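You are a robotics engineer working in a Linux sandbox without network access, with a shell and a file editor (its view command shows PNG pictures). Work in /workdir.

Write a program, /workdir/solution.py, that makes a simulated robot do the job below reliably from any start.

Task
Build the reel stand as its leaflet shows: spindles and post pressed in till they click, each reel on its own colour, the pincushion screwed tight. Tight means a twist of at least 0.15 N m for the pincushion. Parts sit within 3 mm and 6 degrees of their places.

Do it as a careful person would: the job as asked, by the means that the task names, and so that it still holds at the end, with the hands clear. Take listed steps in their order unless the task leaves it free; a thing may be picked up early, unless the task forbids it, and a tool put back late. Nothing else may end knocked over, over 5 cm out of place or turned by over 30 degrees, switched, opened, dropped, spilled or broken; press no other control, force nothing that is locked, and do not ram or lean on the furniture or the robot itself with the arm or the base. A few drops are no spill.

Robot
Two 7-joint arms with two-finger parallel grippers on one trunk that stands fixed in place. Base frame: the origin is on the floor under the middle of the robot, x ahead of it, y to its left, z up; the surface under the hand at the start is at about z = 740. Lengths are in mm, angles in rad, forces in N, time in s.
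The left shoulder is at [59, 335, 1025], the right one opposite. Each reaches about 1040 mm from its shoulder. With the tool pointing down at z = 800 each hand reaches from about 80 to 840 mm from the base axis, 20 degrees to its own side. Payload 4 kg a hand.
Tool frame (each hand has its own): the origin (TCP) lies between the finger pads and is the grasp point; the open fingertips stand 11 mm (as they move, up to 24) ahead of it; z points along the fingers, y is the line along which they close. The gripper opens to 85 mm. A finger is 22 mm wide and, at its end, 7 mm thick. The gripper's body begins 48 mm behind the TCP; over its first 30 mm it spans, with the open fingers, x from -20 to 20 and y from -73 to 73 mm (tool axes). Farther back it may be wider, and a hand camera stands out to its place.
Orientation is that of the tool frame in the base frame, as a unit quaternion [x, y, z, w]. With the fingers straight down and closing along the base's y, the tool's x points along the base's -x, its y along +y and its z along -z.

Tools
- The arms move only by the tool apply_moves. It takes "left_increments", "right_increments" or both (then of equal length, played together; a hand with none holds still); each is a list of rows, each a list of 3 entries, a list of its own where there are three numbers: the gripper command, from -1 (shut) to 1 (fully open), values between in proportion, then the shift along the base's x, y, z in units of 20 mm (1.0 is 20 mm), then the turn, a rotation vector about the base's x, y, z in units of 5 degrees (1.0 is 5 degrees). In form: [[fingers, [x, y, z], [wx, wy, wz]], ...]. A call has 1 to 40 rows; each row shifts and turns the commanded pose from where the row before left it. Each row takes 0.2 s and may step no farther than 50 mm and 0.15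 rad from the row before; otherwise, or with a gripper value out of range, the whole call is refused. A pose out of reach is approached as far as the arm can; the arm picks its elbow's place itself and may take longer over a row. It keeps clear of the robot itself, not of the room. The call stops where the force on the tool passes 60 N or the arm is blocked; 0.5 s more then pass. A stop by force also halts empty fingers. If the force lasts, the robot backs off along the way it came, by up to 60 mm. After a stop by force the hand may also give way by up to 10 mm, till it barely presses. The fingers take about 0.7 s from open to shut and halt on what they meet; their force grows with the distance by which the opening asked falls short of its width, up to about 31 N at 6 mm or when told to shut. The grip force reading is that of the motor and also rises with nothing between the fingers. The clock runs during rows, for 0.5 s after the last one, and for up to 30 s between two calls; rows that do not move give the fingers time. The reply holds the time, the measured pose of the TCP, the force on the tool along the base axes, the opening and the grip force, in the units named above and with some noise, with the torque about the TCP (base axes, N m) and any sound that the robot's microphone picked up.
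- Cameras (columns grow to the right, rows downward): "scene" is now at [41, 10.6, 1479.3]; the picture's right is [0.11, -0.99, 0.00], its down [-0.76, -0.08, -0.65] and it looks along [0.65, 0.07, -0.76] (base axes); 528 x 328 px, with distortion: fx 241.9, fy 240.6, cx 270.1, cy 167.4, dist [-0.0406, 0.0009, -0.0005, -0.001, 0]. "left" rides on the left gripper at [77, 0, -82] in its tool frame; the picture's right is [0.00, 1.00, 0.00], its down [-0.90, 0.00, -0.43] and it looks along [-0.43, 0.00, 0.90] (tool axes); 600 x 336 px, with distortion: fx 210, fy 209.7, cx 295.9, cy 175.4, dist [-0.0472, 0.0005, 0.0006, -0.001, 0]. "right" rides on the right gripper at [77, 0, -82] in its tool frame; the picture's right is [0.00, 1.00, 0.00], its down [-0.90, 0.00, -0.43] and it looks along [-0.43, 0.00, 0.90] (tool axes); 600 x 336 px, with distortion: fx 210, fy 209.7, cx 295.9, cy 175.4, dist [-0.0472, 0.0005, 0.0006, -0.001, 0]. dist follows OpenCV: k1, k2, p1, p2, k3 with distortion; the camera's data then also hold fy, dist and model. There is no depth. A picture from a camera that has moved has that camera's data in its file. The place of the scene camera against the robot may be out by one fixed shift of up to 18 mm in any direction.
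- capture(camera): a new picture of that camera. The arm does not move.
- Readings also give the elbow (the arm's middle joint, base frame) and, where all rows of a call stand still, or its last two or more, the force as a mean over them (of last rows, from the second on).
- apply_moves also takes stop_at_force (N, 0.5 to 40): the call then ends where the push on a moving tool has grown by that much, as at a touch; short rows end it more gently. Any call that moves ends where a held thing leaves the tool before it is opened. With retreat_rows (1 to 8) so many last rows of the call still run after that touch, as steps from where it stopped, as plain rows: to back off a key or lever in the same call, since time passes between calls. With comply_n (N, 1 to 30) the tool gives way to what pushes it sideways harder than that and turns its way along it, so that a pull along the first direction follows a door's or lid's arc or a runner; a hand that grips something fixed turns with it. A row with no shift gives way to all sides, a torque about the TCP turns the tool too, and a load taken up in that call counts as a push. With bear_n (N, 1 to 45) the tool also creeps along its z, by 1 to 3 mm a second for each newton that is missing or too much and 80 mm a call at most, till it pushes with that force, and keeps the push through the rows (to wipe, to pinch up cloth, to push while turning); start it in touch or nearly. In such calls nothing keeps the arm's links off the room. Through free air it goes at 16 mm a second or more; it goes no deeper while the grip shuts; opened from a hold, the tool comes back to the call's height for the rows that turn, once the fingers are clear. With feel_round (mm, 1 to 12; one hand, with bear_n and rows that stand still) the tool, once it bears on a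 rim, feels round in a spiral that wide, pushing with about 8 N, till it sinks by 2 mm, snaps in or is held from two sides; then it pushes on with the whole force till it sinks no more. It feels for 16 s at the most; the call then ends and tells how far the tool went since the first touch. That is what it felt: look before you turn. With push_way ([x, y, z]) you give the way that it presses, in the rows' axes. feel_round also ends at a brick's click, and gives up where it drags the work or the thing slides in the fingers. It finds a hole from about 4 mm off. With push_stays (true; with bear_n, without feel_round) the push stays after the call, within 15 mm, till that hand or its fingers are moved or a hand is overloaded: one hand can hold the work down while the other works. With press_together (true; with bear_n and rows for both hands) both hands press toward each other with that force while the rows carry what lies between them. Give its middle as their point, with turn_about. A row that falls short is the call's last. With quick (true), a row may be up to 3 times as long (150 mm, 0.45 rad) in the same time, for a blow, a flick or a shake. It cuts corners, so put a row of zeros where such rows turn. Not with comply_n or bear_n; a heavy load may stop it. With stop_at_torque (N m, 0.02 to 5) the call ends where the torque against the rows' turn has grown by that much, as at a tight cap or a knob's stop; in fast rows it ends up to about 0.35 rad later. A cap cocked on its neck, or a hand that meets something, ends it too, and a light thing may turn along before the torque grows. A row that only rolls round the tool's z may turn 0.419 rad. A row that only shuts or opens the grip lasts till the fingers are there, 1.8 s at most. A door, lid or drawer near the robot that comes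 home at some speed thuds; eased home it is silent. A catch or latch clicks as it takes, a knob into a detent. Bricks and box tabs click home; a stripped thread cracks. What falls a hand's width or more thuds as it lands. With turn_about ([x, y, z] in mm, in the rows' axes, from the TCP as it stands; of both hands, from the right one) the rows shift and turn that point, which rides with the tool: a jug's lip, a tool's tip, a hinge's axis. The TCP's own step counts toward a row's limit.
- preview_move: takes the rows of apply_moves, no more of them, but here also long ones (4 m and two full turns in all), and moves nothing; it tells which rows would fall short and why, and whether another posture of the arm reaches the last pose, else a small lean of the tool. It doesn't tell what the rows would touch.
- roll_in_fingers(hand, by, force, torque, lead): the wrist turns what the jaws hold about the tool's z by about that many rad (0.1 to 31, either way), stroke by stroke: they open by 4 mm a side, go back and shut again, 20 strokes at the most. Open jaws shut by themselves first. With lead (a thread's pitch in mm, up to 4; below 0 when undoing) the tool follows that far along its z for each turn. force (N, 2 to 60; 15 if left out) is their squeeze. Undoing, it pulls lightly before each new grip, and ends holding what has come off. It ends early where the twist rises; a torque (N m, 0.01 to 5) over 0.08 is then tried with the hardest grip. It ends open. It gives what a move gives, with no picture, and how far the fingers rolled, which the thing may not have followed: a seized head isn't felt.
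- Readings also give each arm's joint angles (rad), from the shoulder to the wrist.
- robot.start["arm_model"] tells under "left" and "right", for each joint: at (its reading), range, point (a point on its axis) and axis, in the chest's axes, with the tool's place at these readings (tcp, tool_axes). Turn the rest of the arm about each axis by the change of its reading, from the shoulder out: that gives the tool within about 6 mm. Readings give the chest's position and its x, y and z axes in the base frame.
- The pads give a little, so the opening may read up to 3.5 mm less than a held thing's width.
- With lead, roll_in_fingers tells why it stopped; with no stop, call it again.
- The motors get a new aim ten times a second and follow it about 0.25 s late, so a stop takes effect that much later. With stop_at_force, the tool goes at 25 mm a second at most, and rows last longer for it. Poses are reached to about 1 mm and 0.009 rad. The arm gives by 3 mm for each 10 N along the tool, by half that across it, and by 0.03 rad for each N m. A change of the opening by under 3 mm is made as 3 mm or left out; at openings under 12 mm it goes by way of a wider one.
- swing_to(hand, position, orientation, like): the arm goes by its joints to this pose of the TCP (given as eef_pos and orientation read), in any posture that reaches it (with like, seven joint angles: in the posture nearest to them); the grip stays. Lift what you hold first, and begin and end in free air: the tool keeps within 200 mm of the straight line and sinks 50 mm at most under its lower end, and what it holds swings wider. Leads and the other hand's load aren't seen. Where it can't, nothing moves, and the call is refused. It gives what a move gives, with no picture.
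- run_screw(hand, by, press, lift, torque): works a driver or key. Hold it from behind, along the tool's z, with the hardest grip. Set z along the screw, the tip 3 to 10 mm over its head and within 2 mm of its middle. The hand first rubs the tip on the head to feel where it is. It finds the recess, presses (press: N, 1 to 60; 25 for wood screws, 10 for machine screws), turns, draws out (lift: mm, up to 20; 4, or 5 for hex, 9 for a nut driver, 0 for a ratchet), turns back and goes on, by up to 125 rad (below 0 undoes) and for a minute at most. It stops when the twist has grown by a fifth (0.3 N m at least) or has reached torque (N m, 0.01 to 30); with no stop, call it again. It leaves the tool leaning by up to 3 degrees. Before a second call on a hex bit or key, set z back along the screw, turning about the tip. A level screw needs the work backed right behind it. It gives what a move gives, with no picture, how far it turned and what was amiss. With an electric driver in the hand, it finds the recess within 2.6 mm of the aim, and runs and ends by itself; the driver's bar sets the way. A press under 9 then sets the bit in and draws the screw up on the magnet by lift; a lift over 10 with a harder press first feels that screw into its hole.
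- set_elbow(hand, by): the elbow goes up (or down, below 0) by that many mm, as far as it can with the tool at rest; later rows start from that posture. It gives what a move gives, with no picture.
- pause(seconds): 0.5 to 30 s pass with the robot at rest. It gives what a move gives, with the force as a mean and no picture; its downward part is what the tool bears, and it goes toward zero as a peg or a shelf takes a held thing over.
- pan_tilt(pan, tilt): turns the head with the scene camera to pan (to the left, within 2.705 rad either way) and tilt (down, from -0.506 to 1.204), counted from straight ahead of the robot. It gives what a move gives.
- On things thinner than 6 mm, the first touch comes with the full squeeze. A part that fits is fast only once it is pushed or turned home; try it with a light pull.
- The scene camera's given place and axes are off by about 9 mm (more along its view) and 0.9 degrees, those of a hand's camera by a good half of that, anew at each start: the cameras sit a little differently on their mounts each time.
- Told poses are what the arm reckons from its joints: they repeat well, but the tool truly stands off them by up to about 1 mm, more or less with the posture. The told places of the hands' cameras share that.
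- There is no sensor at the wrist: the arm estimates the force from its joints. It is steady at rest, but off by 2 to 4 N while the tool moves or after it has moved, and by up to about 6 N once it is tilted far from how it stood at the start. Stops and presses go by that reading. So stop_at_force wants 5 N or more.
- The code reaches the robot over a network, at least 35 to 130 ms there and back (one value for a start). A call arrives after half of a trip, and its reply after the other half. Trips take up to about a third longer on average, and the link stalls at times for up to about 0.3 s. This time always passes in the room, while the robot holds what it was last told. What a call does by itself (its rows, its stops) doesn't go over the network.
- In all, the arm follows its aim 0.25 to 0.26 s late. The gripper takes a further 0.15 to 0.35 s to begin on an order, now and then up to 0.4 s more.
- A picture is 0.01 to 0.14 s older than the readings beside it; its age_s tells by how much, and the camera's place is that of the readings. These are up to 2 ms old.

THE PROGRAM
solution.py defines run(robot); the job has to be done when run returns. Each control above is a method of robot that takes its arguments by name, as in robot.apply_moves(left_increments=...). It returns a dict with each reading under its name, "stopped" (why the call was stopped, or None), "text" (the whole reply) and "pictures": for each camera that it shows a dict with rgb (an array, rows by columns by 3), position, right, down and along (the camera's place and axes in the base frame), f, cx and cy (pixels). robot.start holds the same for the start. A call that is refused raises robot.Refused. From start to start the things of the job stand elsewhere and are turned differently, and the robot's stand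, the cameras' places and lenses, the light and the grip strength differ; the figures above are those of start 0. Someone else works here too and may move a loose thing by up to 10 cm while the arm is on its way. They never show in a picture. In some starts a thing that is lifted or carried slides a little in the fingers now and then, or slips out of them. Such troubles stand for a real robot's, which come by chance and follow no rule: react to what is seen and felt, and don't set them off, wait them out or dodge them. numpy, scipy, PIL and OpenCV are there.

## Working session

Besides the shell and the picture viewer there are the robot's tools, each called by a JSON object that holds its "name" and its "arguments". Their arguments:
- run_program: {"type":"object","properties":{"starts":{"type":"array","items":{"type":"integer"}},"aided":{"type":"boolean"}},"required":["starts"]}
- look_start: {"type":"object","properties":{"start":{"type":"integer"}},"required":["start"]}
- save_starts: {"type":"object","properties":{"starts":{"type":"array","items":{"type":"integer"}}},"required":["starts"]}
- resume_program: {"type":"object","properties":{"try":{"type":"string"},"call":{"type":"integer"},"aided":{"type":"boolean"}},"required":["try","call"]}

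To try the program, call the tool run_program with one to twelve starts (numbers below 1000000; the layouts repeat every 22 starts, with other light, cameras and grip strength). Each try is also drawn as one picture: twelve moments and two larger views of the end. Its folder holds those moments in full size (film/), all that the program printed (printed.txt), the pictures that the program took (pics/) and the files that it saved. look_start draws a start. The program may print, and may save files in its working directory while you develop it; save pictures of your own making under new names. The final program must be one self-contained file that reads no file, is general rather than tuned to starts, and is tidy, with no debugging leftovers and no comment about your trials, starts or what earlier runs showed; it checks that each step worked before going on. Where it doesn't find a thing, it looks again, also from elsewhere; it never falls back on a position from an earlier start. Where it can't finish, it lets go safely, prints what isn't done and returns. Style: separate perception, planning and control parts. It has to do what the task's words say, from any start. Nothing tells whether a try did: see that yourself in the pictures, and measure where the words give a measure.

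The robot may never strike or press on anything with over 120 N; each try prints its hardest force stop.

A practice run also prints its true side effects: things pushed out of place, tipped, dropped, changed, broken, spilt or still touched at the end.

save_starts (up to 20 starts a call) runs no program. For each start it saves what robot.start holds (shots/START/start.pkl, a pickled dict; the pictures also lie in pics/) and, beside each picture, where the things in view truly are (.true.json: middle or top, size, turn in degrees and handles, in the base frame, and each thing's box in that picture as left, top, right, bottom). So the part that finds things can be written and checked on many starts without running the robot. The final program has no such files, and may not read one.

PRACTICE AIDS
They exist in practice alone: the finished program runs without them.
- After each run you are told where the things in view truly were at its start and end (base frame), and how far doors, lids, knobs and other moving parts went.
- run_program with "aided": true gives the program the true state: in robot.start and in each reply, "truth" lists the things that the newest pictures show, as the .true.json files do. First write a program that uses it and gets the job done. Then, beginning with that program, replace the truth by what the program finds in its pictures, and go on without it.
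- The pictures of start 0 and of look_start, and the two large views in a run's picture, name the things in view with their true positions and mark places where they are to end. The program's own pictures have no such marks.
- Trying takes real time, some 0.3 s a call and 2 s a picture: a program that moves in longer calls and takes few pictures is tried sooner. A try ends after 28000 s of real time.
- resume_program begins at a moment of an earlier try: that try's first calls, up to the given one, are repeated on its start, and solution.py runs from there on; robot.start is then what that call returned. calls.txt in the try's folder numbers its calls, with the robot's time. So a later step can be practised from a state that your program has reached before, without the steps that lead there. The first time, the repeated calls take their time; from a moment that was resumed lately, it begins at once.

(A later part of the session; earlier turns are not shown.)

```bash
cd /workdir && cat src/d_parts.py src/e_plan.py
```

```text
# ======================================================================================
# Perception: the parts
# ======================================================================================

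RACK_HOLES = np.outer(np.arange(6) - 2.5, [RACK_PITCH, 0, 0])
RACK_RIM = corners(1, RACK_TOP) * [122, 20, 1]
OUTLINES = {
    "base": [circle(21.3, BASE_TOP, "vivid", hole, 24) for hole in HOLES]
            + [circle(105, BASE_TOP, "dull", count=90)],
    "rack": [line(RACK_RIM[k - 1], RACK_RIM[k], "blue", 8 if k % 2 else 30) for k in range(4)],
    "spindle": [circle(2.1, SPINDLE_LENGTH, "green", count=16)],
    "reel": [circle(18, REEL_HEIGHT), circle(5, REEL_HEIGHT, "dark", count=24)],
    "post": square(14, POST_SHOULDER) + square(8, POST_NECK - 1.5, count=5) + square(14, 0)
            + uprights(14, 0, POST_SHOULDER) + uprights(8, POST_SHOULDER, POST_NECK, 3)
            + [circle(3, POST_HEIGHT, count=12)],
    "disc": [circle(52, DISC_PLATE, count=48)] + square(8.5, DISC_HEIGHT, "dark", 5)
            + [circle(1.7, DISC_HEIGHT, "green", pin, 10) for pin in PINS],
    "bobbin": [circle(10.5, BOBBIN_HEIGHT), circle(3.2, BOBBIN_HEIGHT, "dark", count=18)],
    "cushion": [Dome(22.3, 17, CUSHION_RIM, "pink")],
}
FOOT_OUTLINES = {
    "spindle": [circle(4, 2, "brass", count=32)],
    "reel": [circle(18, 0, "wood")],
    "bobbin": [circle(10.5, 0, "light")],
}
SYMMETRY = {"base": 60, "rack": 180, "post": 90, "disc": 90}
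SURE = 0.45


def lightness(rgb):
    return rgb.mean(-1)


def blueness(rgb):
    return rgb[..., 2].copy()


def greyness(rgb):
    return rgb.min(-1) / (rgb.max(-1) + 0.05)


def pinkness(rgb):
    return np.minimum(rgb[..., 0] - rgb[..., 1], 2 * (rgb[..., 2] - rgb[..., 1]))


def nearest_views(views, point, count, things=()):
    """The views that show a point from closest by."""
    good = [view for view in views if view.shows(point + around(5, 5), things).mean() > 0.7]
    return sorted(good, key=lambda view: np.linalg.norm(view.camera.pos - point))[:count]


def settle(views, thing, reach, things=(), swing=0):
    """Fits a standing thing to the views, up to reach mm and swing degrees from its pose.

    Gives the pose and the share of the outline that was met.
    """
    edges, pose = OUTLINES[thing.kind], thing.pose
    others = [other for other in things if other is not thing]
    shifts, best = around(reach, 1.0 if reach < 7 or thing.kind == "spindle" else 1.5), -np.inf
    for angle in np.arange(-swing, swing + 1, 5.0) if thing.kind in SYMMETRY else [0.0]:
        tried = thing.pose.turned(turn(angle), thing.pose.pos)
        scores = edge_scores(views, edges, tried, shifts, others, thing.kind)
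        if scores.max() > best:
            best, pose = scores.max(), tried.shifted(shifts[scores.argmax()])
    ways = play((3, 3, 0), (0, 0, 4 if thing.kind in SYMMETRY else 0))
    return fit(views, edges, pose, ways, 2.5, others, thing.kind)


def spot(views, kind):
    """Places on the table that look like a thing of that kind, with scores."""
    chart = Chart(2.0)
    stands_out = partial(chart.standing_out, views)
    if kind == "reel":
        score = np.minimum(stands_out(REEL_HEIGHT, lightness, (7, 16), (0, 3.5), 0.3),
                           2 * stands_out(REEL_HEIGHT, blueness, (8, 16), (20, 26), 0.1))
    elif kind == "bobbin":
        score = np.minimum(stands_out(BOBBIN_HEIGHT, greyness, (4, 9), (14, 20), 0.3),
                           stands_out(BOBBIN_HEIGHT, lightness, (5, 9), (0, 2), 0.15))
    elif kind == "disc":
        score = np.minimum(stands_out(DISC_PLATE, vividness, (57, 66), (20, 48), 0.25),
                           stands_out(DISC_HEIGHT, lightness, (20, 48), (0, 7), 0.1))
    elif kind == "cushion":
        score = stands_out(CUSHION_RIM + 3, pinkness, (0, 20), (25, 32), 0.7)
    else:
        sides = np.mean([stands_out(z, blueness, (22, 30), (0, 10), 0.1) for z in (20, 50, 80)], 0)
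        score = np.minimum(sides + 0.25, stands_out(POST_HEIGHT - 4, greyness, (0, 3), (7, 13), 0.2))
    return chart.peaks(score, 0.4, 1.6 * Thing(kind, upright(UP)).radius)


def find_things(views, kind, count, table, known):
    """Up to count things of a kind that stand on the table, clear of the known ones."""
    found = []
    for place, score in spot(views, kind):
        thing = Thing(kind, upright(place))
        taken = any(other.distance(place + 8 * UP) < 0.6 * thing.radius for other in known)
        if table.inset(place) > -25 and not taken:
            near = nearest_views(views, thing.top, 3, known)
            thing.pose, met = settle(near, thing, 4, known, swing=45)
            if met > SURE:
                found.append((met * score * (1 if table.inset(place) > -8 else 0.5), thing))
    return [thing for _, thing in sorted(found, key=lambda pair: -pair[0])[:count]]


def find_rack(views):
    """The block that holds the spindles, found by its row of holes, or None."""
    chart = Chart(2.0)
    holes = chart.standing_out(views, RACK_TOP, blueness, (8, 16), (0, 4), 0.25)
    pose = chart.pattern(holes, RACK_HOLES, range(-90, 90, 1), 0.45)
    if pose is None:
        return None
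    rack = Thing("rack", pose)
    rack.pose, met = settle(nearest_views(views, rack.top, 3), rack, 4)
    return rack if met > SURE else None


def find_spindles(views, rack, count):
    """Up to count spindles that stand in the rack."""
    spindles = [Thing("spindle", upright(foot)) for foot in rack.pose(RACK_HOLES + RACK_FLOOR * UP)]
    met = {spindle: settle(nearest_views(views, spindle.top, 4), spindle, 6)[1] for spindle in spindles}
    return sorted(spindles, key=lambda spindle: -met[spindle])[:count]


def settle_spindle(view, spindle, reach):
    """The pose of a spindle in the rack, leaning in its hole as its top shows, and the share met."""
    standing = Thing("spindle", upright(spindle.pose.pos))
    pose, met = settle([view], standing, reach)
    hole = standing.pose(10 * UP)
    return standing.pose.turned(tipping(pose(SPINDLE_LENGTH * UP) - hole), hole), met


def hue(rgb):
    red, green, blue = rgb
    return np.degrees(np.arctan2(np.sqrt(3) * (green - blue), 2 * red - green - blue))


def seen_hue(views, points, things):
    """The hue of the more vivid half of what the views show at these points."""
    rgb = np.vstack([view.sample(view.project(points))[view.shows(points, things)] for view in views])
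    purity = 1 - greyness(rgb)
    return hue(np.median(rgb[purity >= np.median(purity)], 0)) if len(rgb) > 5 else np.nan


def ring_hues(views, base):
    return [seen_hue(views, hole + circle(14, BASE_TOP).points, []) for hole in base(HOLES)]


def name_reels(views, reels, hues, things):
    """Gives each reel the number of the ring of its colour; hues maps free rings to their hue."""
    thread = np.vstack([circle(18, z).points for z in (14, 20, 26, 32)])
    own = np.array([seen_hue(views, reel.pose(thread), things) for reel in reels])
    apart = np.nan_to_num(wrap(own[:, None] - np.array(list(hues.values()))), nan=0.0)
    for reel, ring in zip(*linear_sum_assignment(apart ** 2)):
        reels[reel].ring = list(hues)[ring]


def align_with_tenon(views, base):
    """The base's pose, turned by whole ring steps so that its axes are those of the square tenon."""
    near = nearest_views(views, base(TENON_TOP * UP), 4)
    edges = square(7, TENON_TOP) + square(8, BASE_TOP)
    poses = [base.turned(turn(angle), base.pos) for angle in (0, 60, 120)]
    return max(poses, key=lambda pose: edge_scores(near, edges, pose, around(1), kind="base").max())


@dataclass
class Table:
    """Two opposite corners of the table top, and how far ahead the cards at its back begin."""
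    low: np.ndarray
    high: np.ndarray
    back: float

    def inset(self, place):
        """How far a place lies inside the table's edges."""
        return min(*(place[:2] - self.low), *(self.high - place[:2]))

    def gap_to_cards(self, points):
        return self.back + 0.2 * (points[..., 2] - TABLE_Z) - points[..., 0]


def find_table(views, base):
    chart = Chart(3.0)
    wood = paper = seen = 0
    for view in views:
        rgb, valid = chart.lay(view, 0, view.rgb)
        shares = rgb / (rgb[..., :1] + 1e-3)
        wood = wood + valid * (abs(shares - WOOD / WOOD[0]).max(-1) < 0.1)
        paper = paper + valid * (greyness(rgb) > 0.65)
        seen = seen + valid
    wood, paper = (ndimage.binary_opening(a > 0.5 * seen, np.ones((4, 4))) for a in (wood, paper))
    patches = ndimage.label(ndimage.binary_closing(wood, np.ones((3, 3))))[0]
    near = np.hypot(chart.xs[:, None] - base.pos[0], chart.ys - base.pos[1]) < 200
    rows, columns = np.nonzero(np.isin(patches, np.unique(patches[near & wood])) & wood)
    top = np.stack([chart.xs[rows], chart.ys[columns]], -1)
    cards = paper & (chart.xs[:, None] > base.pos[0] + 90) & (abs(chart.ys - base.pos[1]) < 330)
    back = chart.xs[cards.sum(1) > 15]
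    return Table(top.min(0), top.max(0), back.min() if len(back) else np.inf)


def stand_outline(eye, base, mounted):
    """The edges of the base and of the parts on it, in the base's frame."""
    edges = list(OUTLINES["base"])
    for part in mounted:
        local = base.pose.inv() * part.pose
        for edge in (edge.seen_from(part.pose.inv()(eye)) for edge in OUTLINES[part.kind]):
            edges.append(replace(edge, points=local(edge.points), tangents=local.rot.apply(edge.tangents)))
    return edges


def fit_stand(views, base, mounted, others, turns=(0,), shift=np.zeros(3)):
    """The pose of the base by its own outline and those of the parts on it, and the share met.

    It may have moved by about that shift, and turned by about one of the turns.
    """
    edges, fits = stand_outline(views[0].camera.pos, base, mounted), []
    for angle in turns:
        stand = [replace(part, pose=part.pose.turned(turn(angle), base.pose.pos).shifted(shift))
                 for part in [base] + mounted]
        fits.append(fit(views, edges, stand[0].pose, play((3, 3, 1), (0, 0, 3)), 5, stand + others))
        if fits[-1][1] > 0.7:
            break
    return max(fits, key=lambda found: found[1])


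def find_stand(views, base, mounted):
    """The pose of the base after it may have been pushed aside, and the share met."""
    chart = Chart(3.0)
    rim = chart.standing_out(views, BASE_TOP, vividness, (108, 118), (96, 103), 0.2)
    rim[np.hypot(chart.xs[:, None] - base.pose.pos[0], chart.ys - base.pose.pos[1]) > 130] = 0
    shifts = [np.zeros(3)] + [(place - base.pose.pos) * [1, 1, 0] for place, _ in chart.peaks(rim, 0.2, 12)[:2]]
    turns = sorted(np.arange(-24, 25, 6), key=abs)
    fits = [fit_stand(views, base, mounted, [], turns, shift) for shift in shifts] if views else []
    return max(fits, key=lambda found: found[1], default=(base.pose, 0.0))


def fit_held(view, kind, hold):
    """How a held thing sits in the fingers: its pose in the tool frame and the share met.

    It may have slid down between the pads or swung about the line on which they close; that is
    believed only where it explains the picture clearly better.
    """
    edges = OUTLINES[kind] + FOOT_OUTLINES.get(kind, [])
    pivot, level = view.tool(PAD_MIDDLE), turn(view.tool.yaw)
    ways = play((0.7, 0.5, 0.4), (0.5, 1, 0.3), level)
    refine = partial(fit, [view], edges, ways=ways, reach=2, kind=kind, pivot=pivot)
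    slides = np.array([(x, 0, z) for x in np.arange(-4, 4.5) for z in np.arange(-20, 3.0)])
    best = -np.inf
    for swing in np.arange(-14, 15, 2.0):
        swung = (view.tool * hold).turned(Rotation.from_rotvec(level.apply([0, np.radians(swing), 0])), pivot)
        scores = edge_scores([view], edges, swung, level.apply(slides), kind=kind)
        scores -= 0.05 * np.linalg.norm(slides / [1.2, 1, 7], axis=1) + 0.02 * abs(swing)
        if scores.max() > best:
            best, slid = scores.max(), swung.shifted(level.apply(slides[scores.argmax()]))
    kept, moved = refine(view.tool * hold), refine(slid)
    pose, met = moved if moved[1] > kept[1] + 0.15 else kept
    return view.tool.inv() * pose, met


# ======================================================================================
# Planning
# ======================================================================================

PITCHES = (15, 20, 25, 30, 35, 40, 45)


class Trouble(Exception):
    """A step can't be planned, or didn't go as planned."""


@dataclass(eq=False)
class Slot:
    """A place on the stand for a kind of thing, given relative to the part in another slot."""
    kind: str
    carrier: "Slot"
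    offset: np.ndarray
    ring: int = -1
    part: Thing = None
    home: bool = False

    @property
    def seat(self):
        return upright(self.carrier.part.pose(self.offset), self.carrier.part.pose.yaw)


def list_slots(base):
    """The places on the stand in the leaflet's order; within a step, the farthest first."""
    def far_first(points):
        return np.argsort(-base.pose(points)[:, 0])

    ground = Slot("base", None, np.zeros(3), part=base)
    spindles = [Slot("spindle", ground, HOLES[k] + HOLE_FLOOR * UP, k) for k in far_first(HOLES)]
    reels = [Slot("reel", slot, (BASE_TOP - HOLE_FLOOR) * UP, slot.ring) for slot in spindles]
    post = Slot("post", ground, BASE_TOP * UP)
    disc = Slot("disc", post, POST_SHOULDER * UP)
    bobbins = [Slot("bobbin", disc, PINS[k] + DISC_PLATE * UP) for k in far_first(PINS)]
    return spindles + reels + [post, disc] + bobbins + [Slot("cushion", post, CUSHION_SEAT * UP)]


def choose(loose, slot, attempt):
    """The thing to take for a slot: the nearest that fits, and another one at each new attempt."""
    fitting = [thing for thing in loose
               if thing.kind == slot.kind and (slot.kind != "reel" or thing.ring == slot.ring)]
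    if not fitting:
        raise Trouble(f"no {slot.kind} is in sight")
    return sorted(fitting, key=lambda thing: thing.pose.pos[0])[attempt % len(fitting)]


@dataclass(frozen=True)
class Grip:
    """How a kind of thing is taken: width, room for each finger and the best lean of the hand.

    The thing's axis crosses the pads at depth along the tool, and their lowest corner stays
    at one of the heights above the thing's foot.
    """
    width: float
    room: float
    pitch: float
    depth: float
    heights: tuple

    @property
    def opening(self):
        return self.width + 2 * self.room


GRIPS = {
    "spindle": Grip(8, 9, 25, 5.5, (26,)),
    "reel": Grip(36, 6, 22, 7, (12, 28)),
    "post": Grip(28, 9, 20, 5.5, (56,)),
    "disc": Grip(28, 5, 20, 22, (DISC_PLATE + 2,)),
    "bobbin": Grip(21, 5, 15, 22, (2,)),
    "cushion": Grip(44, 5, 20, 16, (5,)),
}


def hand_turn(yaw, pitch):
    """The hand leaning by pitch toward yaw, with its camera on the upper side."""
    return turn(yaw) * Rotation.from_euler("y", -pitch, degrees=True) * Rotation.from_quat([1, 0, 0, 0])


def nominal_hold(kind, pitch, height):
    """The pose in the tool frame of a thing that is gripped as planned."""
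    rot = hand_turn(0, pitch)
    crossing = rot.apply([0, 0, GRIPS[kind].depth])
    corner = rot.apply([-11, 0, 24])
    return Pose(np.array([-crossing[0], 0, height - corner[2]]), rot).inv()


def centred_hold(tool, pose, pads):
    """The pose in the tool frame of a thing once the fingers have shut on it, pads mm up its axis."""
    local = tool.inv() * pose
    axis = local.rot.apply(UP)
    rot = hand_turn(0, np.degrees(np.arctan2(axis[0], -axis[2]))).inv()
    return Pose(local(pads * UP) * [1, 0, 1] - rot.apply(pads * UP), rot)


@dataclass(frozen=True)
class Reach:
    """What an arm can reach, by the distance of its wrist from its shoulder."""
    shoulder: np.ndarray
    span: float
    hand: float

    def margin(self, tool):
        away = np.linalg.norm(tool([0, 0, -self.hand]) - self.shoulder)
        return min(self.span - 15 - away, away - 255)

    def bearing(self, place):
        return np.degrees(np.arctan2(place[1] - self.shoulder[1], place[0] - self.shoulder[0]))


def clearance(tool, opening, things, table):
    """The least gap between the hand and the things or the cards."""
    points = tool(hand_points(opening))
    near = [thing for thing in things if np.linalg.norm(thing.pose.pos[:2] - tool.pos[:2]) < 260]
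    return min([table.gap_to_cards(points).min()] + [thing.distance(points).min() for thing in near])


def best_stance(reach, kind, pose, hold, things, table, lift, sweep=0):
    """The cost and yaw of the best way to stand over a thing at pose, holding it as hold.

    The hand has to reach lift mm higher too, and to turn by sweep either way.
    """
    bearing = reach.bearing(pose.pos)
    if kind in SYMMETRY:
        offsets = wrap(pose.yaw - bearing + np.arange(4) * 90.0)
    else:
        offsets = np.arange(-100, 101, 10.0)
    best = np.inf, bearing
    for offset in sorted(offsets[abs(offsets) < 105], key=abs):
        cost = (offset / 45) ** 2
        if cost >= best[0]:
            break
        tools = [upright(pose.pos, bearing + offset + way) * hold.inv() for way in {-sweep, sweep}]
        margin = min(reach.margin(tool.shifted(up * UP)) for tool in tools for up in (0, lift))
        if margin > 0:
            gap = min(clearance(tool, GRIPS[kind].opening, things, table) for tool in tools)
            cost += (max(0, 30 - margin) / 20) ** 2 + (max(0, 7 - gap) / 1.5) ** 2
            best = min(best, (cost, bearing + offset))
    return best


@dataclass(frozen=True)
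class Transfer:
    """Which arm takes a thing, how it holds it, and the thing's yaw to the hand when taken."""
    cost: float
    side: str
    hold: Pose
    yaw: float


def plan_transfer(reaches, thing, seat, things, table, sweep):
    """The best way to bring a thing to its seat with one lean of the hand, or None."""
    grip, others = GRIPS[thing.kind], [other for other in things if other is not thing]
    plans = []
    for (side, reach), pitch, height in product(reaches.items(), PITCHES, grip.heights):
        hold = nominal_hold(thing.kind, pitch, height)
        take, yaw = best_stance(reach, thing.kind, thing.pose, hold, others, table, 140)
        if np.isfinite(take):
            put, _ = best_stance(reach, thing.kind, seat, hold, others, table, 80, sweep)
            across = max(0, -thing.pose.pos[1] * np.sign(reach.shoulder[1])) / 60
            cost = take + put + across + ((pitch - grip.pitch) / 8) ** 2 + 2 * (height > grip.heights[0])
            plans.append(Transfer(cost, side, hold, yaw))
    return min((plan for plan in plans if np.isfinite(plan.cost)), key=lambda p: p.cost, default=None)


def screwing_stance(reach, cushion, things, table, sweep):
    """The hold and middle yaw with which the hand, as upright as it can be, turns the cushion."""
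    others = [other for other in things if other is not cushion]
    stances = []
    for pitch in PITCHES:
        hold = nominal_hold("cushion", pitch, GRIPS["cushion"].heights[0])
        cost, yaw = best_stance(reach, "cushion", cushion.pose, hold, others, table, 60, sweep)
        stances.append((cost + (pitch / 15) ** 2, hold, yaw))
    return min(stances, key=lambda stance: stance[0])[1:]


def pressing_pose(reach, top):
    """The tool's pose, as upright as the arm reaches, with its shut fingertips on a point."""
    for pitch in range(0, 31, 5):
        rot = hand_turn(reach.bearing(top), pitch)
        tool = Pose(top + rot.apply([pitch / 8, 0, -24]), rot)
        if reach.margin(tool.shifted(20 * UP)) > 0:
            break
    return tool


def safe_height(start, goal, hang, things):
    """The tool's height at which all that hangs from it passes over the things on the way."""
    way = np.linspace(start[:2], goal[:2], 12)
    tops = [thing.top[2] for thing in things
            if np.linalg.norm(way - thing.pose.pos[:2], axis=1).min() < thing.radius + 110]
    return max(tops + [TABLE_Z + 20]) + 16 + hang


def viewpoint(target, yaw, pitch, distance):
    """The tool's pose at which its camera looks at a target from that far."""
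    rot = hand_turn(yaw, pitch)
    return Pose(target - rot.apply(CAMERA_PLACE + distance * CAMERA_AXIS + [15, 0, 0]), rot)
```

```bash
cd /workdir && cat src/f_arm.py
```

```text
# ======================================================================================
# Control: one arm
# ======================================================================================

POSTURE = [0.0, 0.5, 0.0, 1.8, 0.0, 0.45, 0.0]
TOUCH = 6.0
SPRING = 1.15


class Arm:
    def __init__(self, robot, side):
        self.robot, self.side = robot, side
        self.sign = 1 if side == "left" else -1
        self.mount = np.zeros(6)
        self.fingers = 1.0
        self.held = None
        self.parked = False
        self.clicks = 0
        self.read(robot.start)
        self.aim = self.pose
        model = robot.start["arm_model"][side]
        joints = np.array(model["point"], float)
        shoulder = robot.start["chest position"] + joints[1] @ np.array(robot.start["chest axes"])
        links = np.linalg.norm(np.diff([*joints[1:6:2], model["tcp"]], axis=0), axis=1)
        self.reach = Reach(shoulder, links[0] + links[1], links[2])

    def read(self, reply):
        self.pose = Pose(np.array(reply[f"{self.side}_eef_pos"], float),
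                         Rotation.from_quat(reply[f"{self.side}_orientation"]))
        self.opening = float(np.clip(reply[f"{self.side}_gripper_width"], 0, 85))
        self.twist = reply[f"{self.side}_torque"][2]
        self.stopped = reply["stopped"]
        self.fell_short = "out of reach" in reply["text"]
        self.clicks += any(sound in str(reply.get("heard")) for sound in ("snap", "click"))

    def look(self):
        picture = self.robot.capture(camera=self.side)["pictures"][self.side]
        return View(picture, self.pose, self.opening, self.mount)

    def follow(self, *poses, pace=40.0, bearing=False, **options):
        """Goes through the poses, pace mm a row at most, and makes sure that a held thing came along.

        Rows count from the commanded pose, which lies off the measured one while the arm is
        bearing on something.
        """
        rows = []
        for start, goal in zip((self.aim,) + poses, poses):
            shift, swing = goal.pos - start.pos, np.degrees((goal.rot * start.rot.inv()).as_rotvec())
            count = int(np.ceil(max(np.linalg.norm(shift) / pace, np.linalg.norm(swing) / 8, 1)))
            rows += [[self.fingers, (shift / count / 20).tolist(), (swing / count / 5).tolist()]] * count
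        for first in range(0, len(rows), 40):
            self.read(self.robot.apply_moves(**{f"{self.side}_increments": rows[first:first + 40]},
                                             **options))
            if self.stopped or self.fell_short:
                break
        bearing = bearing and not (self.stopped or self.fell_short) and self.off(poses[-1]) > 1.8
        self.aim, self.parked = poses[-1] if bearing else self.pose, False
        if self.held and not self.holds(self.held.kind):
            raise Trouble(f"the {self.held.kind} has left the fingers")

    def holds(self, kind):
        return abs(self.opening - GRIPS[kind].width) < 4

    def off(self, goal):
        """How far the tool is from a pose, counting a degree as a millimetre."""
        return max(np.linalg.norm(goal.pos - self.pose.pos),
                   np.degrees((goal.rot * self.pose.rot.inv()).magnitude()))

    def move(self, goal, pace=40.0, within=3.0):
        """Goes straight to a pose through free air."""
        for _ in range(3):
            if self.off(goal) < min(within, 1.0):
                break
            self.follow(goal, pace=pace)
            if self.stopped:
                raise Trouble(f"the {self.side} arm was stopped: {self.stopped}")
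            if self.off(goal) < within:
                break
        if self.off(goal) > 3.0:
            raise Trouble(f"the {self.side} arm fell short by {self.off(goal):.0f} mm")

    def swing(self, goal):
        """Goes to a pose by the joints, which also gives the arm its usual posture."""
        try:
            self.read(self.robot.swing_to(hand=self.side, position=goal.pos.tolist(),
                                          orientation=goal.rot.as_quat().tolist(), like=POSTURE))
        except self.robot.Refused as refusal:
            raise Trouble(f"the {self.side} arm can't swing there: {refusal}") from refusal
        self.aim, self.parked = self.pose, False

    def feel_to(self, goal, pace, force=TOUCH):
        """Goes straight toward a pose till the push grows by force, and eases off there."""
        self.follow(goal, pace=pace, bearing=True, stop_at_force=force)
        self.ease()

    def feel_down(self, height, pace, force=TOUCH):
        self.feel_to(self.pose.shifted((height - self.pose.pos[2]) * UP), pace, force)

    def ease(self):
        if self.aim is not self.pose:
            self.follow(self.pose)

    def wiggle(self, radius):
        """Bears down lightly and goes once round a small circle, so that a part slips off a rim."""
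        down = self.pose.shifted(-4.5 * UP)
        ways = heading(self.pose.yaw + np.arange(180, 571, 30.0))
        self.follow(down, *(down.shifted(radius * way) for way in ways), down, bearing=True)
        self.ease()

    def is_held_down(self):
        """Tries with a light pull whether the held thing is fast."""
        start = self.pose
        self.follow(start.shifted(5 * UP), pace=3, bearing=True)
        fast = self.pose.pos[2] - start.pos[2] < 2.8
        self.follow(start)
        return fast

    def rise(self, height, pace=30.0):
        """Goes straight up to that height, or as near to it as the arm reaches."""
        for up in np.arange(height - self.pose.pos[2], 1, -10):
            if self.reach.margin(self.pose.shifted(up * UP)) > -10:
                self.move(self.pose.shifted(up * UP), pace)
                break

    def hang(self, tool=None):
        """How far the fingers and what they hold reach below the tool's origin."""
        tool = tool or self.pose
        below = tool.pos[2] - tool(hand_points(0))[:, 2].min()
        return max(below, tool.pos[2] - (tool * self.held.pose).pos[2] + 8) if self.held else below

    def ask_opening(self, opening):
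        """Sets the opening that the fingers take during the next move."""
        self.held = None
        self.fingers = float(np.clip(opening / 42.5 - 1, -1, 1))

    def set_opening(self, opening):
        self.ask_opening(opening)
        self.follow(self.pose)

    def grip(self, thing, pads):
        """Shuts the fingers on a thing, pads mm up its axis."""
        self.set_opening(0)
        if not self.holds(thing.kind):
            self.set_opening(GRIPS[thing.kind].opening)
            raise Trouble(f"the fingers missed the {thing.kind}")
        self.held = replace(thing, pose=centred_hold(self.pose, thing.pose, pads))
```

```bash
cd /workdir && cat src/g_job.py
```

```text
# ======================================================================================
# Control: the job
# ======================================================================================

STOCK = {"disc": 1, "cushion": 1, "reel": 6, "bobbin": 4, "post": 1}
ENGAGED = {"spindle": BASE_TOP - HOLE_FLOOR, "reel": HOLE_FLOOR + SPINDLE_LENGTH - BASE_TOP,
           "post": TENON_TOP - BASE_TOP, "disc": POST_NECK - POST_SHOULDER,
           "bobbin": DISC_HEIGHT - DISC_PLATE, "cushion": THREAD_LENGTH}
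PUSH_FITS = {"spindle": (18, 30), "post": (22,)}
STEP = 14.0
STROKE = 6 * STEP
TIGHT = 0.3
NUDGES = [(0, 0), (0, 0), (-3, 0), (3, 0)]


class Builder:
    def __init__(self, robot):
        self.robot = robot
        self.arms = {side: Arm(robot, side) for side in ("left", "right")}
        self.arm = self.arms["left"]
        self.base = self.rack = self.table = self.hues = self.source = None
        self.loose, self.slots, self.twists = [], [], []

    @property
    def mounted(self):
        return [slot.part for slot in self.slots if slot.part]

    @property
    def things(self):
        return [thing for thing in [self.base, self.rack] + self.loose + self.mounted if thing]

    def missing(self, kind):
        return [slot for slot in self.slots if slot.kind == kind and not slot.part]

    # ---- getting about -----------------------------------------------------------------

    def travel(self, arm, goal):
        """Goes up, across over everything on the way, and down to the goal."""
        height = safe_height(arm.pose.pos, goal.pos, max(arm.hang(), arm.hang(goal)), self.things)
        arm.rise(height)
        over = goal.shifted(max(0, height - goal.pos[2]) * UP)
        try:
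            arm.move(over)
        except Trouble:
            if arm.stopped or (arm.held and not arm.holds(arm.held.kind)):
                raise
            aside = 70 * UP - 60 * heading(arm.reach.bearing(arm.pose.pos))
            arm.move(arm.pose.shifted(aside))
            arm.swing(over.shifted(aside))
            arm.move(over)
        arm.move(goal, pace=25)

    def look_from(self, arm, goal):
        height = safe_height(goal.pos, goal.pos, arm.hang(goal), self.things)
        self.travel(arm, goal.shifted(max(0, height - goal.pos[2]) * UP))
        return arm.look()

    def park(self, arm):
        if not arm.parked:
            self.travel(arm, Pose(np.array([540, arm.sign * 440, TABLE_Z + 250]), hand_turn(0, 15)))
            arm.parked = True

    def use(self, side):
        """Gives one arm the room, with the other out of its way."""
        self.park(self.arms["right" if side == "left" else "left"])
        self.arm = self.arms[side]
        return self.arm

    # ---- looking round -----------------------------------------------------------------

    def sweep_views(self, arm, shift=0.0):
        """Pictures of the arm's half of the table from three places."""
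        return [self.look_from(arm, Pose(np.array([x - abs(shift), arm.sign * y + shift, TABLE_Z + 245]),
                                         hand_turn(arm.sign * yaw, 25)))
                for x, y, yaw in ((610, 350, 0), (710, 320, 0), (640, 160, -15))]

    def base_views(self, arm, base, yaws):
        bearing = arm.reach.bearing(base.pos)
        return [self.look_from(arm, viewpoint(base(BASE_TOP * UP), bearing + yaw, 30, 290)) for yaw in yaws]

    def calibrated_views(self, arm):
        """Sets the mount of the arm's camera; gives the views taken for that and the base's pose."""
        views = []
        for shift, yaws in ((0, (-35, 35)), (-70, (-20, 20)), (70, (-50, 0))):
            views += self.sweep_views(arm, shift)
            base = spot_base(views)
            if base is not None:
                views += self.base_views(arm, base, yaws)
                arm.mount, base, error = calibrate(views, base)
                if error < 0.3:
                    return views, base
        raise Trouble(f"the {arm.side} camera doesn't find the base")

    def survey(self):
        for arm in self.arms.values():
            arm.swing(Pose(np.array([610, arm.sign * 350, TABLE_Z + 245]), hand_turn(0, 25)))
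        views, _ = self.calibrated_views(self.arms["right"])
        more, base = self.calibrated_views(self.use("left"))
        views += more
        self.base = Thing("base", align_with_tenon(views, base))
        self.slots = list_slots(self.base)
        self.table = find_table(views, self.base.pose)
        self.hues = ring_hues(views, self.base.pose)
        self.take_stock(views)

    def take_stock(self, views):
        """Finds all that is still to be mounted."""
        self.loose = []
        self.rack = find_rack(views) or self.rack
        if self.rack:
            self.loose += find_spindles(views, self.rack, len(self.missing("spindle")))
        for kind in STOCK:
            if self.missing(kind):
                self.loose += find_things(views, kind, len(self.missing(kind)), self.table, self.things)
        reels = [thing for thing in self.loose if thing.kind == "reel"]
        if reels:
            free = {slot.ring: self.hues[slot.ring] for slot in self.missing("reel")}
            name_reels(views, reels, free, self.things)

    def look_again(self, shift):
        """Looks over the whole table anew, for things that aren't where they were."""
        views = []
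        for side in sorted(self.arms, key=lambda side: side != self.arm.side):
            views += self.sweep_views(self.use(side), shift)
        self.seek_stand(nearest_views(views, self.base.top, 2))
        self.take_stock(views)

    def seek_stand(self, views):
        pose, met = find_stand(views, self.base, self.mounted)
        if met > SURE:
            self.move_stand(pose)

    def track_stand(self, view, turns=(0,)):
        """Brings the poses of the base and of all on it up to date; tells whether the view shows it."""
        held = [Thing(self.arm.held.kind, view.tool * self.arm.held.pose)] if self.arm.held else []
        pose, met = fit_stand([view], self.base, self.mounted, self.loose + held, turns)
        if met > SURE:
            self.move_stand(pose)
        return met > SURE

    def move_stand(self, pose):
        change = pose * self.base.pose.inv()
        for thing in [self.base] + self.mounted:
            thing.pose = change * thing.pose

    # ---- taking a thing ----------------------------------------------------------------

    def confirm(self, arm, thing, reach):
        """Measures a thing from close by, and tells how far it stands from where it was thought."""
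        view, before = arm.look(), thing.top
        if thing.kind == "spindle":
            pose, met = settle_spindle(view, thing, reach)
        else:
            pose, met = settle([view], thing, reach, self.things)
        if met < (0.3 if thing.kind == "post" else SURE):
            raise Trouble(f"the {thing.kind} isn't where it was")
        thing.pose = pose
        return np.linalg.norm(thing.top - before)

    def take(self, thing, slot):
        grip = GRIPS[thing.kind]
        reaches = {side: arm.reach for side, arm in self.arms.items()}
        plan = plan_transfer(reaches, thing, slot.seat, self.things, self.table,
                             STROKE / 2 if thing.kind == "cushion" else 0)
        if plan is None:
            raise Trouble(f"no arm reaches the {thing.kind}")
        arm = self.use(plan.side)
        pads = plan.hold.inv()(PAD_MIDDLE)[2]

        def grasp():
            yaw = plan.yaw + (wrap(thing.pose.yaw - plan.yaw, 90) if thing.kind in SYMMETRY else 0)
            return upright(thing.pose(pads * UP) - pads * UP, yaw) * plan.hold.inv()

        above = max(thing.top[2] + 14 - (grasp().pos[2] - arm.hang(grasp())), 30) * UP
        arm.ask_opening(grip.opening)
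        self.travel(arm, grasp().shifted(above))
        self.confirm(arm, thing, 9)
        arm.move(grasp().shifted(above), within=1.5)
        for pace in (5, 3):
            if arm.off(grasp()) > 2.5:
                arm.feel_to(grasp(), pace)
        if arm.pose.pos[2] - grasp().pos[2] > 2.5:
            raise Trouble(f"the fingers met something beside the {thing.kind}")
        if self.confirm(arm, thing, 4) > 3:
            raise Trouble(f"the {thing.kind} has moved")
        arm.move(grasp(), within=1.5)
        arm.grip(thing, pads)
        self.loose.remove(thing)
        self.source = upright(thing.pose.pos, (arm.pose * arm.held.pose).yaw)
        arm.rise(arm.pose.pos[2] + 26, pace=9)
        return arm

    def put_back(self, arm):
        """Sets the held thing down where it was taken."""
        tool = self.source * arm.held.pose.inv()
        self.travel(arm, tool.shifted(32 * UP))
        for radius in (0, 2.5, 4):
            if radius and arm.held.kind == "spindle":
                arm.wiggle(radius)
            arm.feel_down(tool.pos[2] - 1, 2)
            if arm.pose.pos[2] - tool.pos[2] < 6:
                break

    # ---- putting it on the stand -------------------------------------------------------

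    def gauge(self, arm):
        """Touches the base's top with the held spindle's foot, to learn how far it has slid."""
        level = self.base.pose.pos[2] + BASE_TOP - 0.5
        arm.feel_down(arm.pose.pos[2] - (arm.pose * arm.held.pose).pos[2] + level - 12, 1.5)
        foot = arm.pose * arm.held.pose
        print(len(self.robot.log), "gauged", round(level - foot.pos[2], 1))  # DEBUG
        arm.held.pose = arm.pose.inv() * foot.shifted((level - foot.pos[2]) * UP)

    def aim(self, arm, slot, yaw, in_doubt):
        """Looks at the held thing and its seat from just above; gives the tool's seated pose."""
        part = arm.held

        def seated():
            turned = wrap(slot.seat.yaw - yaw, 90) if part.kind in SYMMETRY else 0
            return upright(slot.seat.pos, yaw + turned) * part.pose.inv()

        lift = ENGAGED[part.kind] + (30 if part.kind == "disc" else 20)
        back = -16 * heading(yaw) if part.kind == "spindle" else 0
        ungauged = part.kind == "spindle"
        for _ in range(3):
            self.travel(arm, seated().shifted(lift * UP + back))
            view = arm.look()
            hold, met = fit_held(view, part.kind, part.pose)
            slid = np.linalg.norm(hold.pos - part.pose.pos) > 2.5
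            print(f"{len(self.robot.log) - 1} {part.kind} {met:.2f}", np.round(turn(-view.tool.yaw).apply((view.tool * hold).pos - (view.tool * part.pose).pos), 1)) if met < 0.5 or slid else 0  # DEBUG
            if not self.track_stand(view):
                self.seek_stand(self.base_views(arm, self.base.pose, (0,)))
            elif ungauged and (slid or in_doubt):
                self.gauge(arm)
                ungauged = False
            else:
                break
        else:
            raise Trouble("the stand isn't where it was")
        if met > 0.3:
            part.pose = hold
        if part.kind == "bobbin":
            disc = slot.carrier.part
            pose, met = settle([view], disc, 2, self.things + [Thing("bobbin", view.tool * part.pose)])
            if met > SURE:
                disc.pose = pose
        return seated()

    @staticmethod
    def catch_thread(arm):
        """Gives the held cushion a short turn under a light push; tells whether the thread took."""
        start, axis = arm.pose, (arm.pose * arm.held.pose).pos
        arm.follow(*(start.turned(turn(-angle), axis).shifted(-3 * UP) for angle in range(0, 31, 5)),
                   bearing=True)
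        arm.ease()
        if arm.is_held_down():
            return True
        arm.move(start)
        return False

    def start_on_seat(self, arm, slot, yaw):
        """Brings the held thing onto its peg or into its hole; gives the tool's seated pose."""
        depth, clicks = ENGAGED[slot.kind], arm.clicks
        for attempt, nudge in enumerate(NUDGES):
            seated = self.aim(arm, slot, yaw, attempt == 1).shifted(turn(yaw).apply([*nudge, 0]))
            arm.move(seated.shifted((depth + (20 if slot.kind == "disc" else 10)) * UP), pace=10, within=1.5)
            for radius in (0, 1.5, 2.5):
                if radius:
                    print(f"{len(self.robot.log)} wiggle {slot.kind} {radius} at {arm.pose.pos[2] - seated.pos[2] - depth:.1f}") if radius > 2 else 0  # DEBUG
                    arm.wiggle(radius)
                arm.feel_to(seated.shifted((depth - 12) * UP), 1.5)
                inside = seated.pos[2] + depth - arm.pose.pos[2] > 7 or arm.clicks > clicks
                if self.catch_thread(arm) if slot.kind == "cushion" else inside:
                    return seated
            arm.rise(seated.pos[2] + depth + 12, pace=10)
        raise Trouble(f"the {slot.kind} doesn't go onto its seat")

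    @staticmethod
    def slide_home(arm, seated):
        """Lowers the held thing along its peg."""
        arm.feel_down(seated.pos[2] - 1, 4)
        if arm.pose.pos[2] - seated.pos[2] > 3:
            print("high", arm.held.kind, round(arm.pose.pos[2] - seated.pos[2], 1))  # DEBUG
            arm.wiggle(1.5)
            arm.feel_down(seated.pos[2] - 1, 4)

    def sits(self, arm, part):
        """Looks whether a part is where it was left, and measures it."""
        for yaw in (None, -25, 25):
            view = arm.look() if yaw is None else \
                self.look_from(arm, viewpoint(part.top, arm.reach.bearing(part.top) + yaw, 25, 170))
            self.track_stand(view)
            pose, met = settle([view], part, 3, self.things)
            if met > SURE and np.linalg.norm(pose.pos - part.pose.pos) < 2.5:
                part.pose = pose
                return True
            print(len(self.robot.log) - 1, "doubt", part.kind, np.round(pose.pos - part.pose.pos, 1), round(met, 2))  # DEBUG
        return False

    def put(self, arm, slot):
        part, clicks = arm.held, arm.clicks
        sweep = 15 if part.kind == "cushion" else 0
        _, yaw = best_stance(arm.reach, part.kind, slot.seat, part.pose, self.things, self.table, 60, sweep)
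        seated = self.start_on_seat(arm, slot, yaw + sweep)
        for force in PUSH_FITS.get(part.kind, ()):
            if arm.clicks == clicks:
                arm.feel_down(min(seated.pos[2], arm.pose.pos[2]) - force / SPRING, 2, force)
        if part.kind not in (*PUSH_FITS, "cushion"):
            self.slide_home(arm, seated)
            slot.home = True
        arm.set_opening(GRIPS[part.kind].opening)
        slot.part, part.pose = part, slot.seat.shifted((part.kind == "cushion") * THREAD_LENGTH * UP)
        arm.rise(part.top[2] + arm.hang() + 35, pace=15)
        if part.kind in PUSH_FITS:
            slot.home = arm.clicks > clicks
        if not self.sits(arm, part) and arm.clicks == clicks:
            slot.part, slot.home = None, False
            raise Trouble(f"the {part.kind} isn't on its seat")

    # ---- making it fast ----------------------------------------------------------------

    def press_on_top(self, part):
        """Presses a push fit home with shut fingers; tells whether it clicked."""
        arm, clicks = self.arm, self.arm.clicks
        tool = pressing_pose(arm.reach, part.top)
        arm.set_opening(0)
        if np.linalg.norm(arm.pose.pos[:2] - tool.pos[:2]) > 50:
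            self.look_from(arm, viewpoint(part.top, arm.reach.bearing(part.top), 25, 170))
        arm.move(tool.shifted(20 * UP), pace=15)
        for force in (28, 42):
            if arm.clicks == clicks:
                arm.feel_to(tool.shifted(-(force / SPRING + 3) * UP), 2, force)
        arm.move(tool.shifted(35 * UP), pace=15)
        arm.set_opening(60)
        print(len(self.robot.log), "pressed on", part.kind, arm.clicks > clicks)  # DEBUG
        self.sits(arm, part)
        return arm.clicks > clicks

    def tighten(self, slot):
        """Turns the cushion down its thread, stroke by stroke; tells whether it came tight.

        The hand bears down meanwhile, so that the stand doesn't turn along. The twist is read after
        each step of a stroke and set against what the arm has read while the cushion ran freely.
        """
        arm, part, twists = self.arm, slot.part, self.twists
        hold, yaw = screwing_stance(arm.reach, part, self.things, self.table, STROKE / 2)
        arm.ask_opening(GRIPS["cushion"].opening)

        def tools(push=0.0):
            left = max(THREAD_LENGTH - len(twists) * STEP / 360 * THREAD_LEAD, 0)
            return [upright(slot.seat.pos + (left - push / SPRING) * UP, yaw + STROKE / 2 - angle) * hold.inv()
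                    for angle in np.arange(0, STROKE + 1, STEP)]

        self.travel(arm, tools()[0].shifted(45 * UP))
        arm.feel_to(tools()[0], 5)
        while len(twists) * STEP < 9 * 360:
            arm.grip(part, CUSHION_RIM / 2)
            first, *steps = tools(push=10)
            arm.follow(first, pace=5, bearing=True)
            for tool in steps:
                arm.follow(tool, bearing=True)
                twists.append(arm.twist)
                if len(twists) * STEP > 4 * 360 and np.mean(twists[-2:]) - np.median(twists) > TIGHT:
                    print(len(self.robot.log), "tight", len(twists) * STEP, np.round(twists[-5:] - np.median(twists), 2), round(np.max(np.convolve(twists[:-6] - np.median(twists), [0.5, 0.5])), 2))  # DEBUG
                    arm.ease()
                    arm.set_opening(GRIPS["cushion"].opening)
                    return True
            arm.ease()
            arm.set_opening(GRIPS["cushion"].opening)
            arm.follow(*tools()[-2::-1])
        return False

    # ---- the whole job -----------------------------------------------------------------

    def let_go(self):
        """Frees the hand: a loose thing goes back to its place, a mounted one stays."""
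        arm = self.arm
        if arm.held:
            kind = arm.held.kind
            if arm.holds(kind) and not (kind == "cushion" and arm.is_held_down()):
                self.put_back(arm)
            arm.set_opening(GRIPS[kind].opening)

    def fill(self, slot):
        for attempt, shift in enumerate((0, -60, 60, 0, -30)):
            try:
                if not slot.part:
                    self.put(self.take(choose(self.loose, slot, attempt), slot), slot)
                if not slot.home:
                    slot.home = self.tighten(slot) if slot.kind == "cushion" else self.press_on_top(slot.part)
                if slot.home:
                    return
            except Trouble as trouble:
                print(f"{len(self.robot.log)} Looking again: {trouble}")
                self.let_go()
                self.look_again(shift)
        raise Trouble(f"the {slot.kind} couldn't be fitted")

    def build(self):
        self.survey()
        for slot in self.slots:
            self.fill(slot)

    def withdraw(self):
        for step in [self.let_go] + [partial(self.park, arm) for arm in self.arms.values()]:
            try:
                step()
            except (Trouble, self.robot.Refused) as trouble:
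                print(f"While withdrawing: {trouble}")


def run(robot):
    builder = Builder(robot)
    try:
        builder.build()
    except (Trouble, robot.Refused) as trouble:
        left = Counter(slot.kind for slot in builder.slots if not slot.home)
        print(f"Stopped: {trouble}. Not done:", ", ".join(f"{n} x {kind}" for kind, n in left.items()) or "all")
    builder.withdraw()
```

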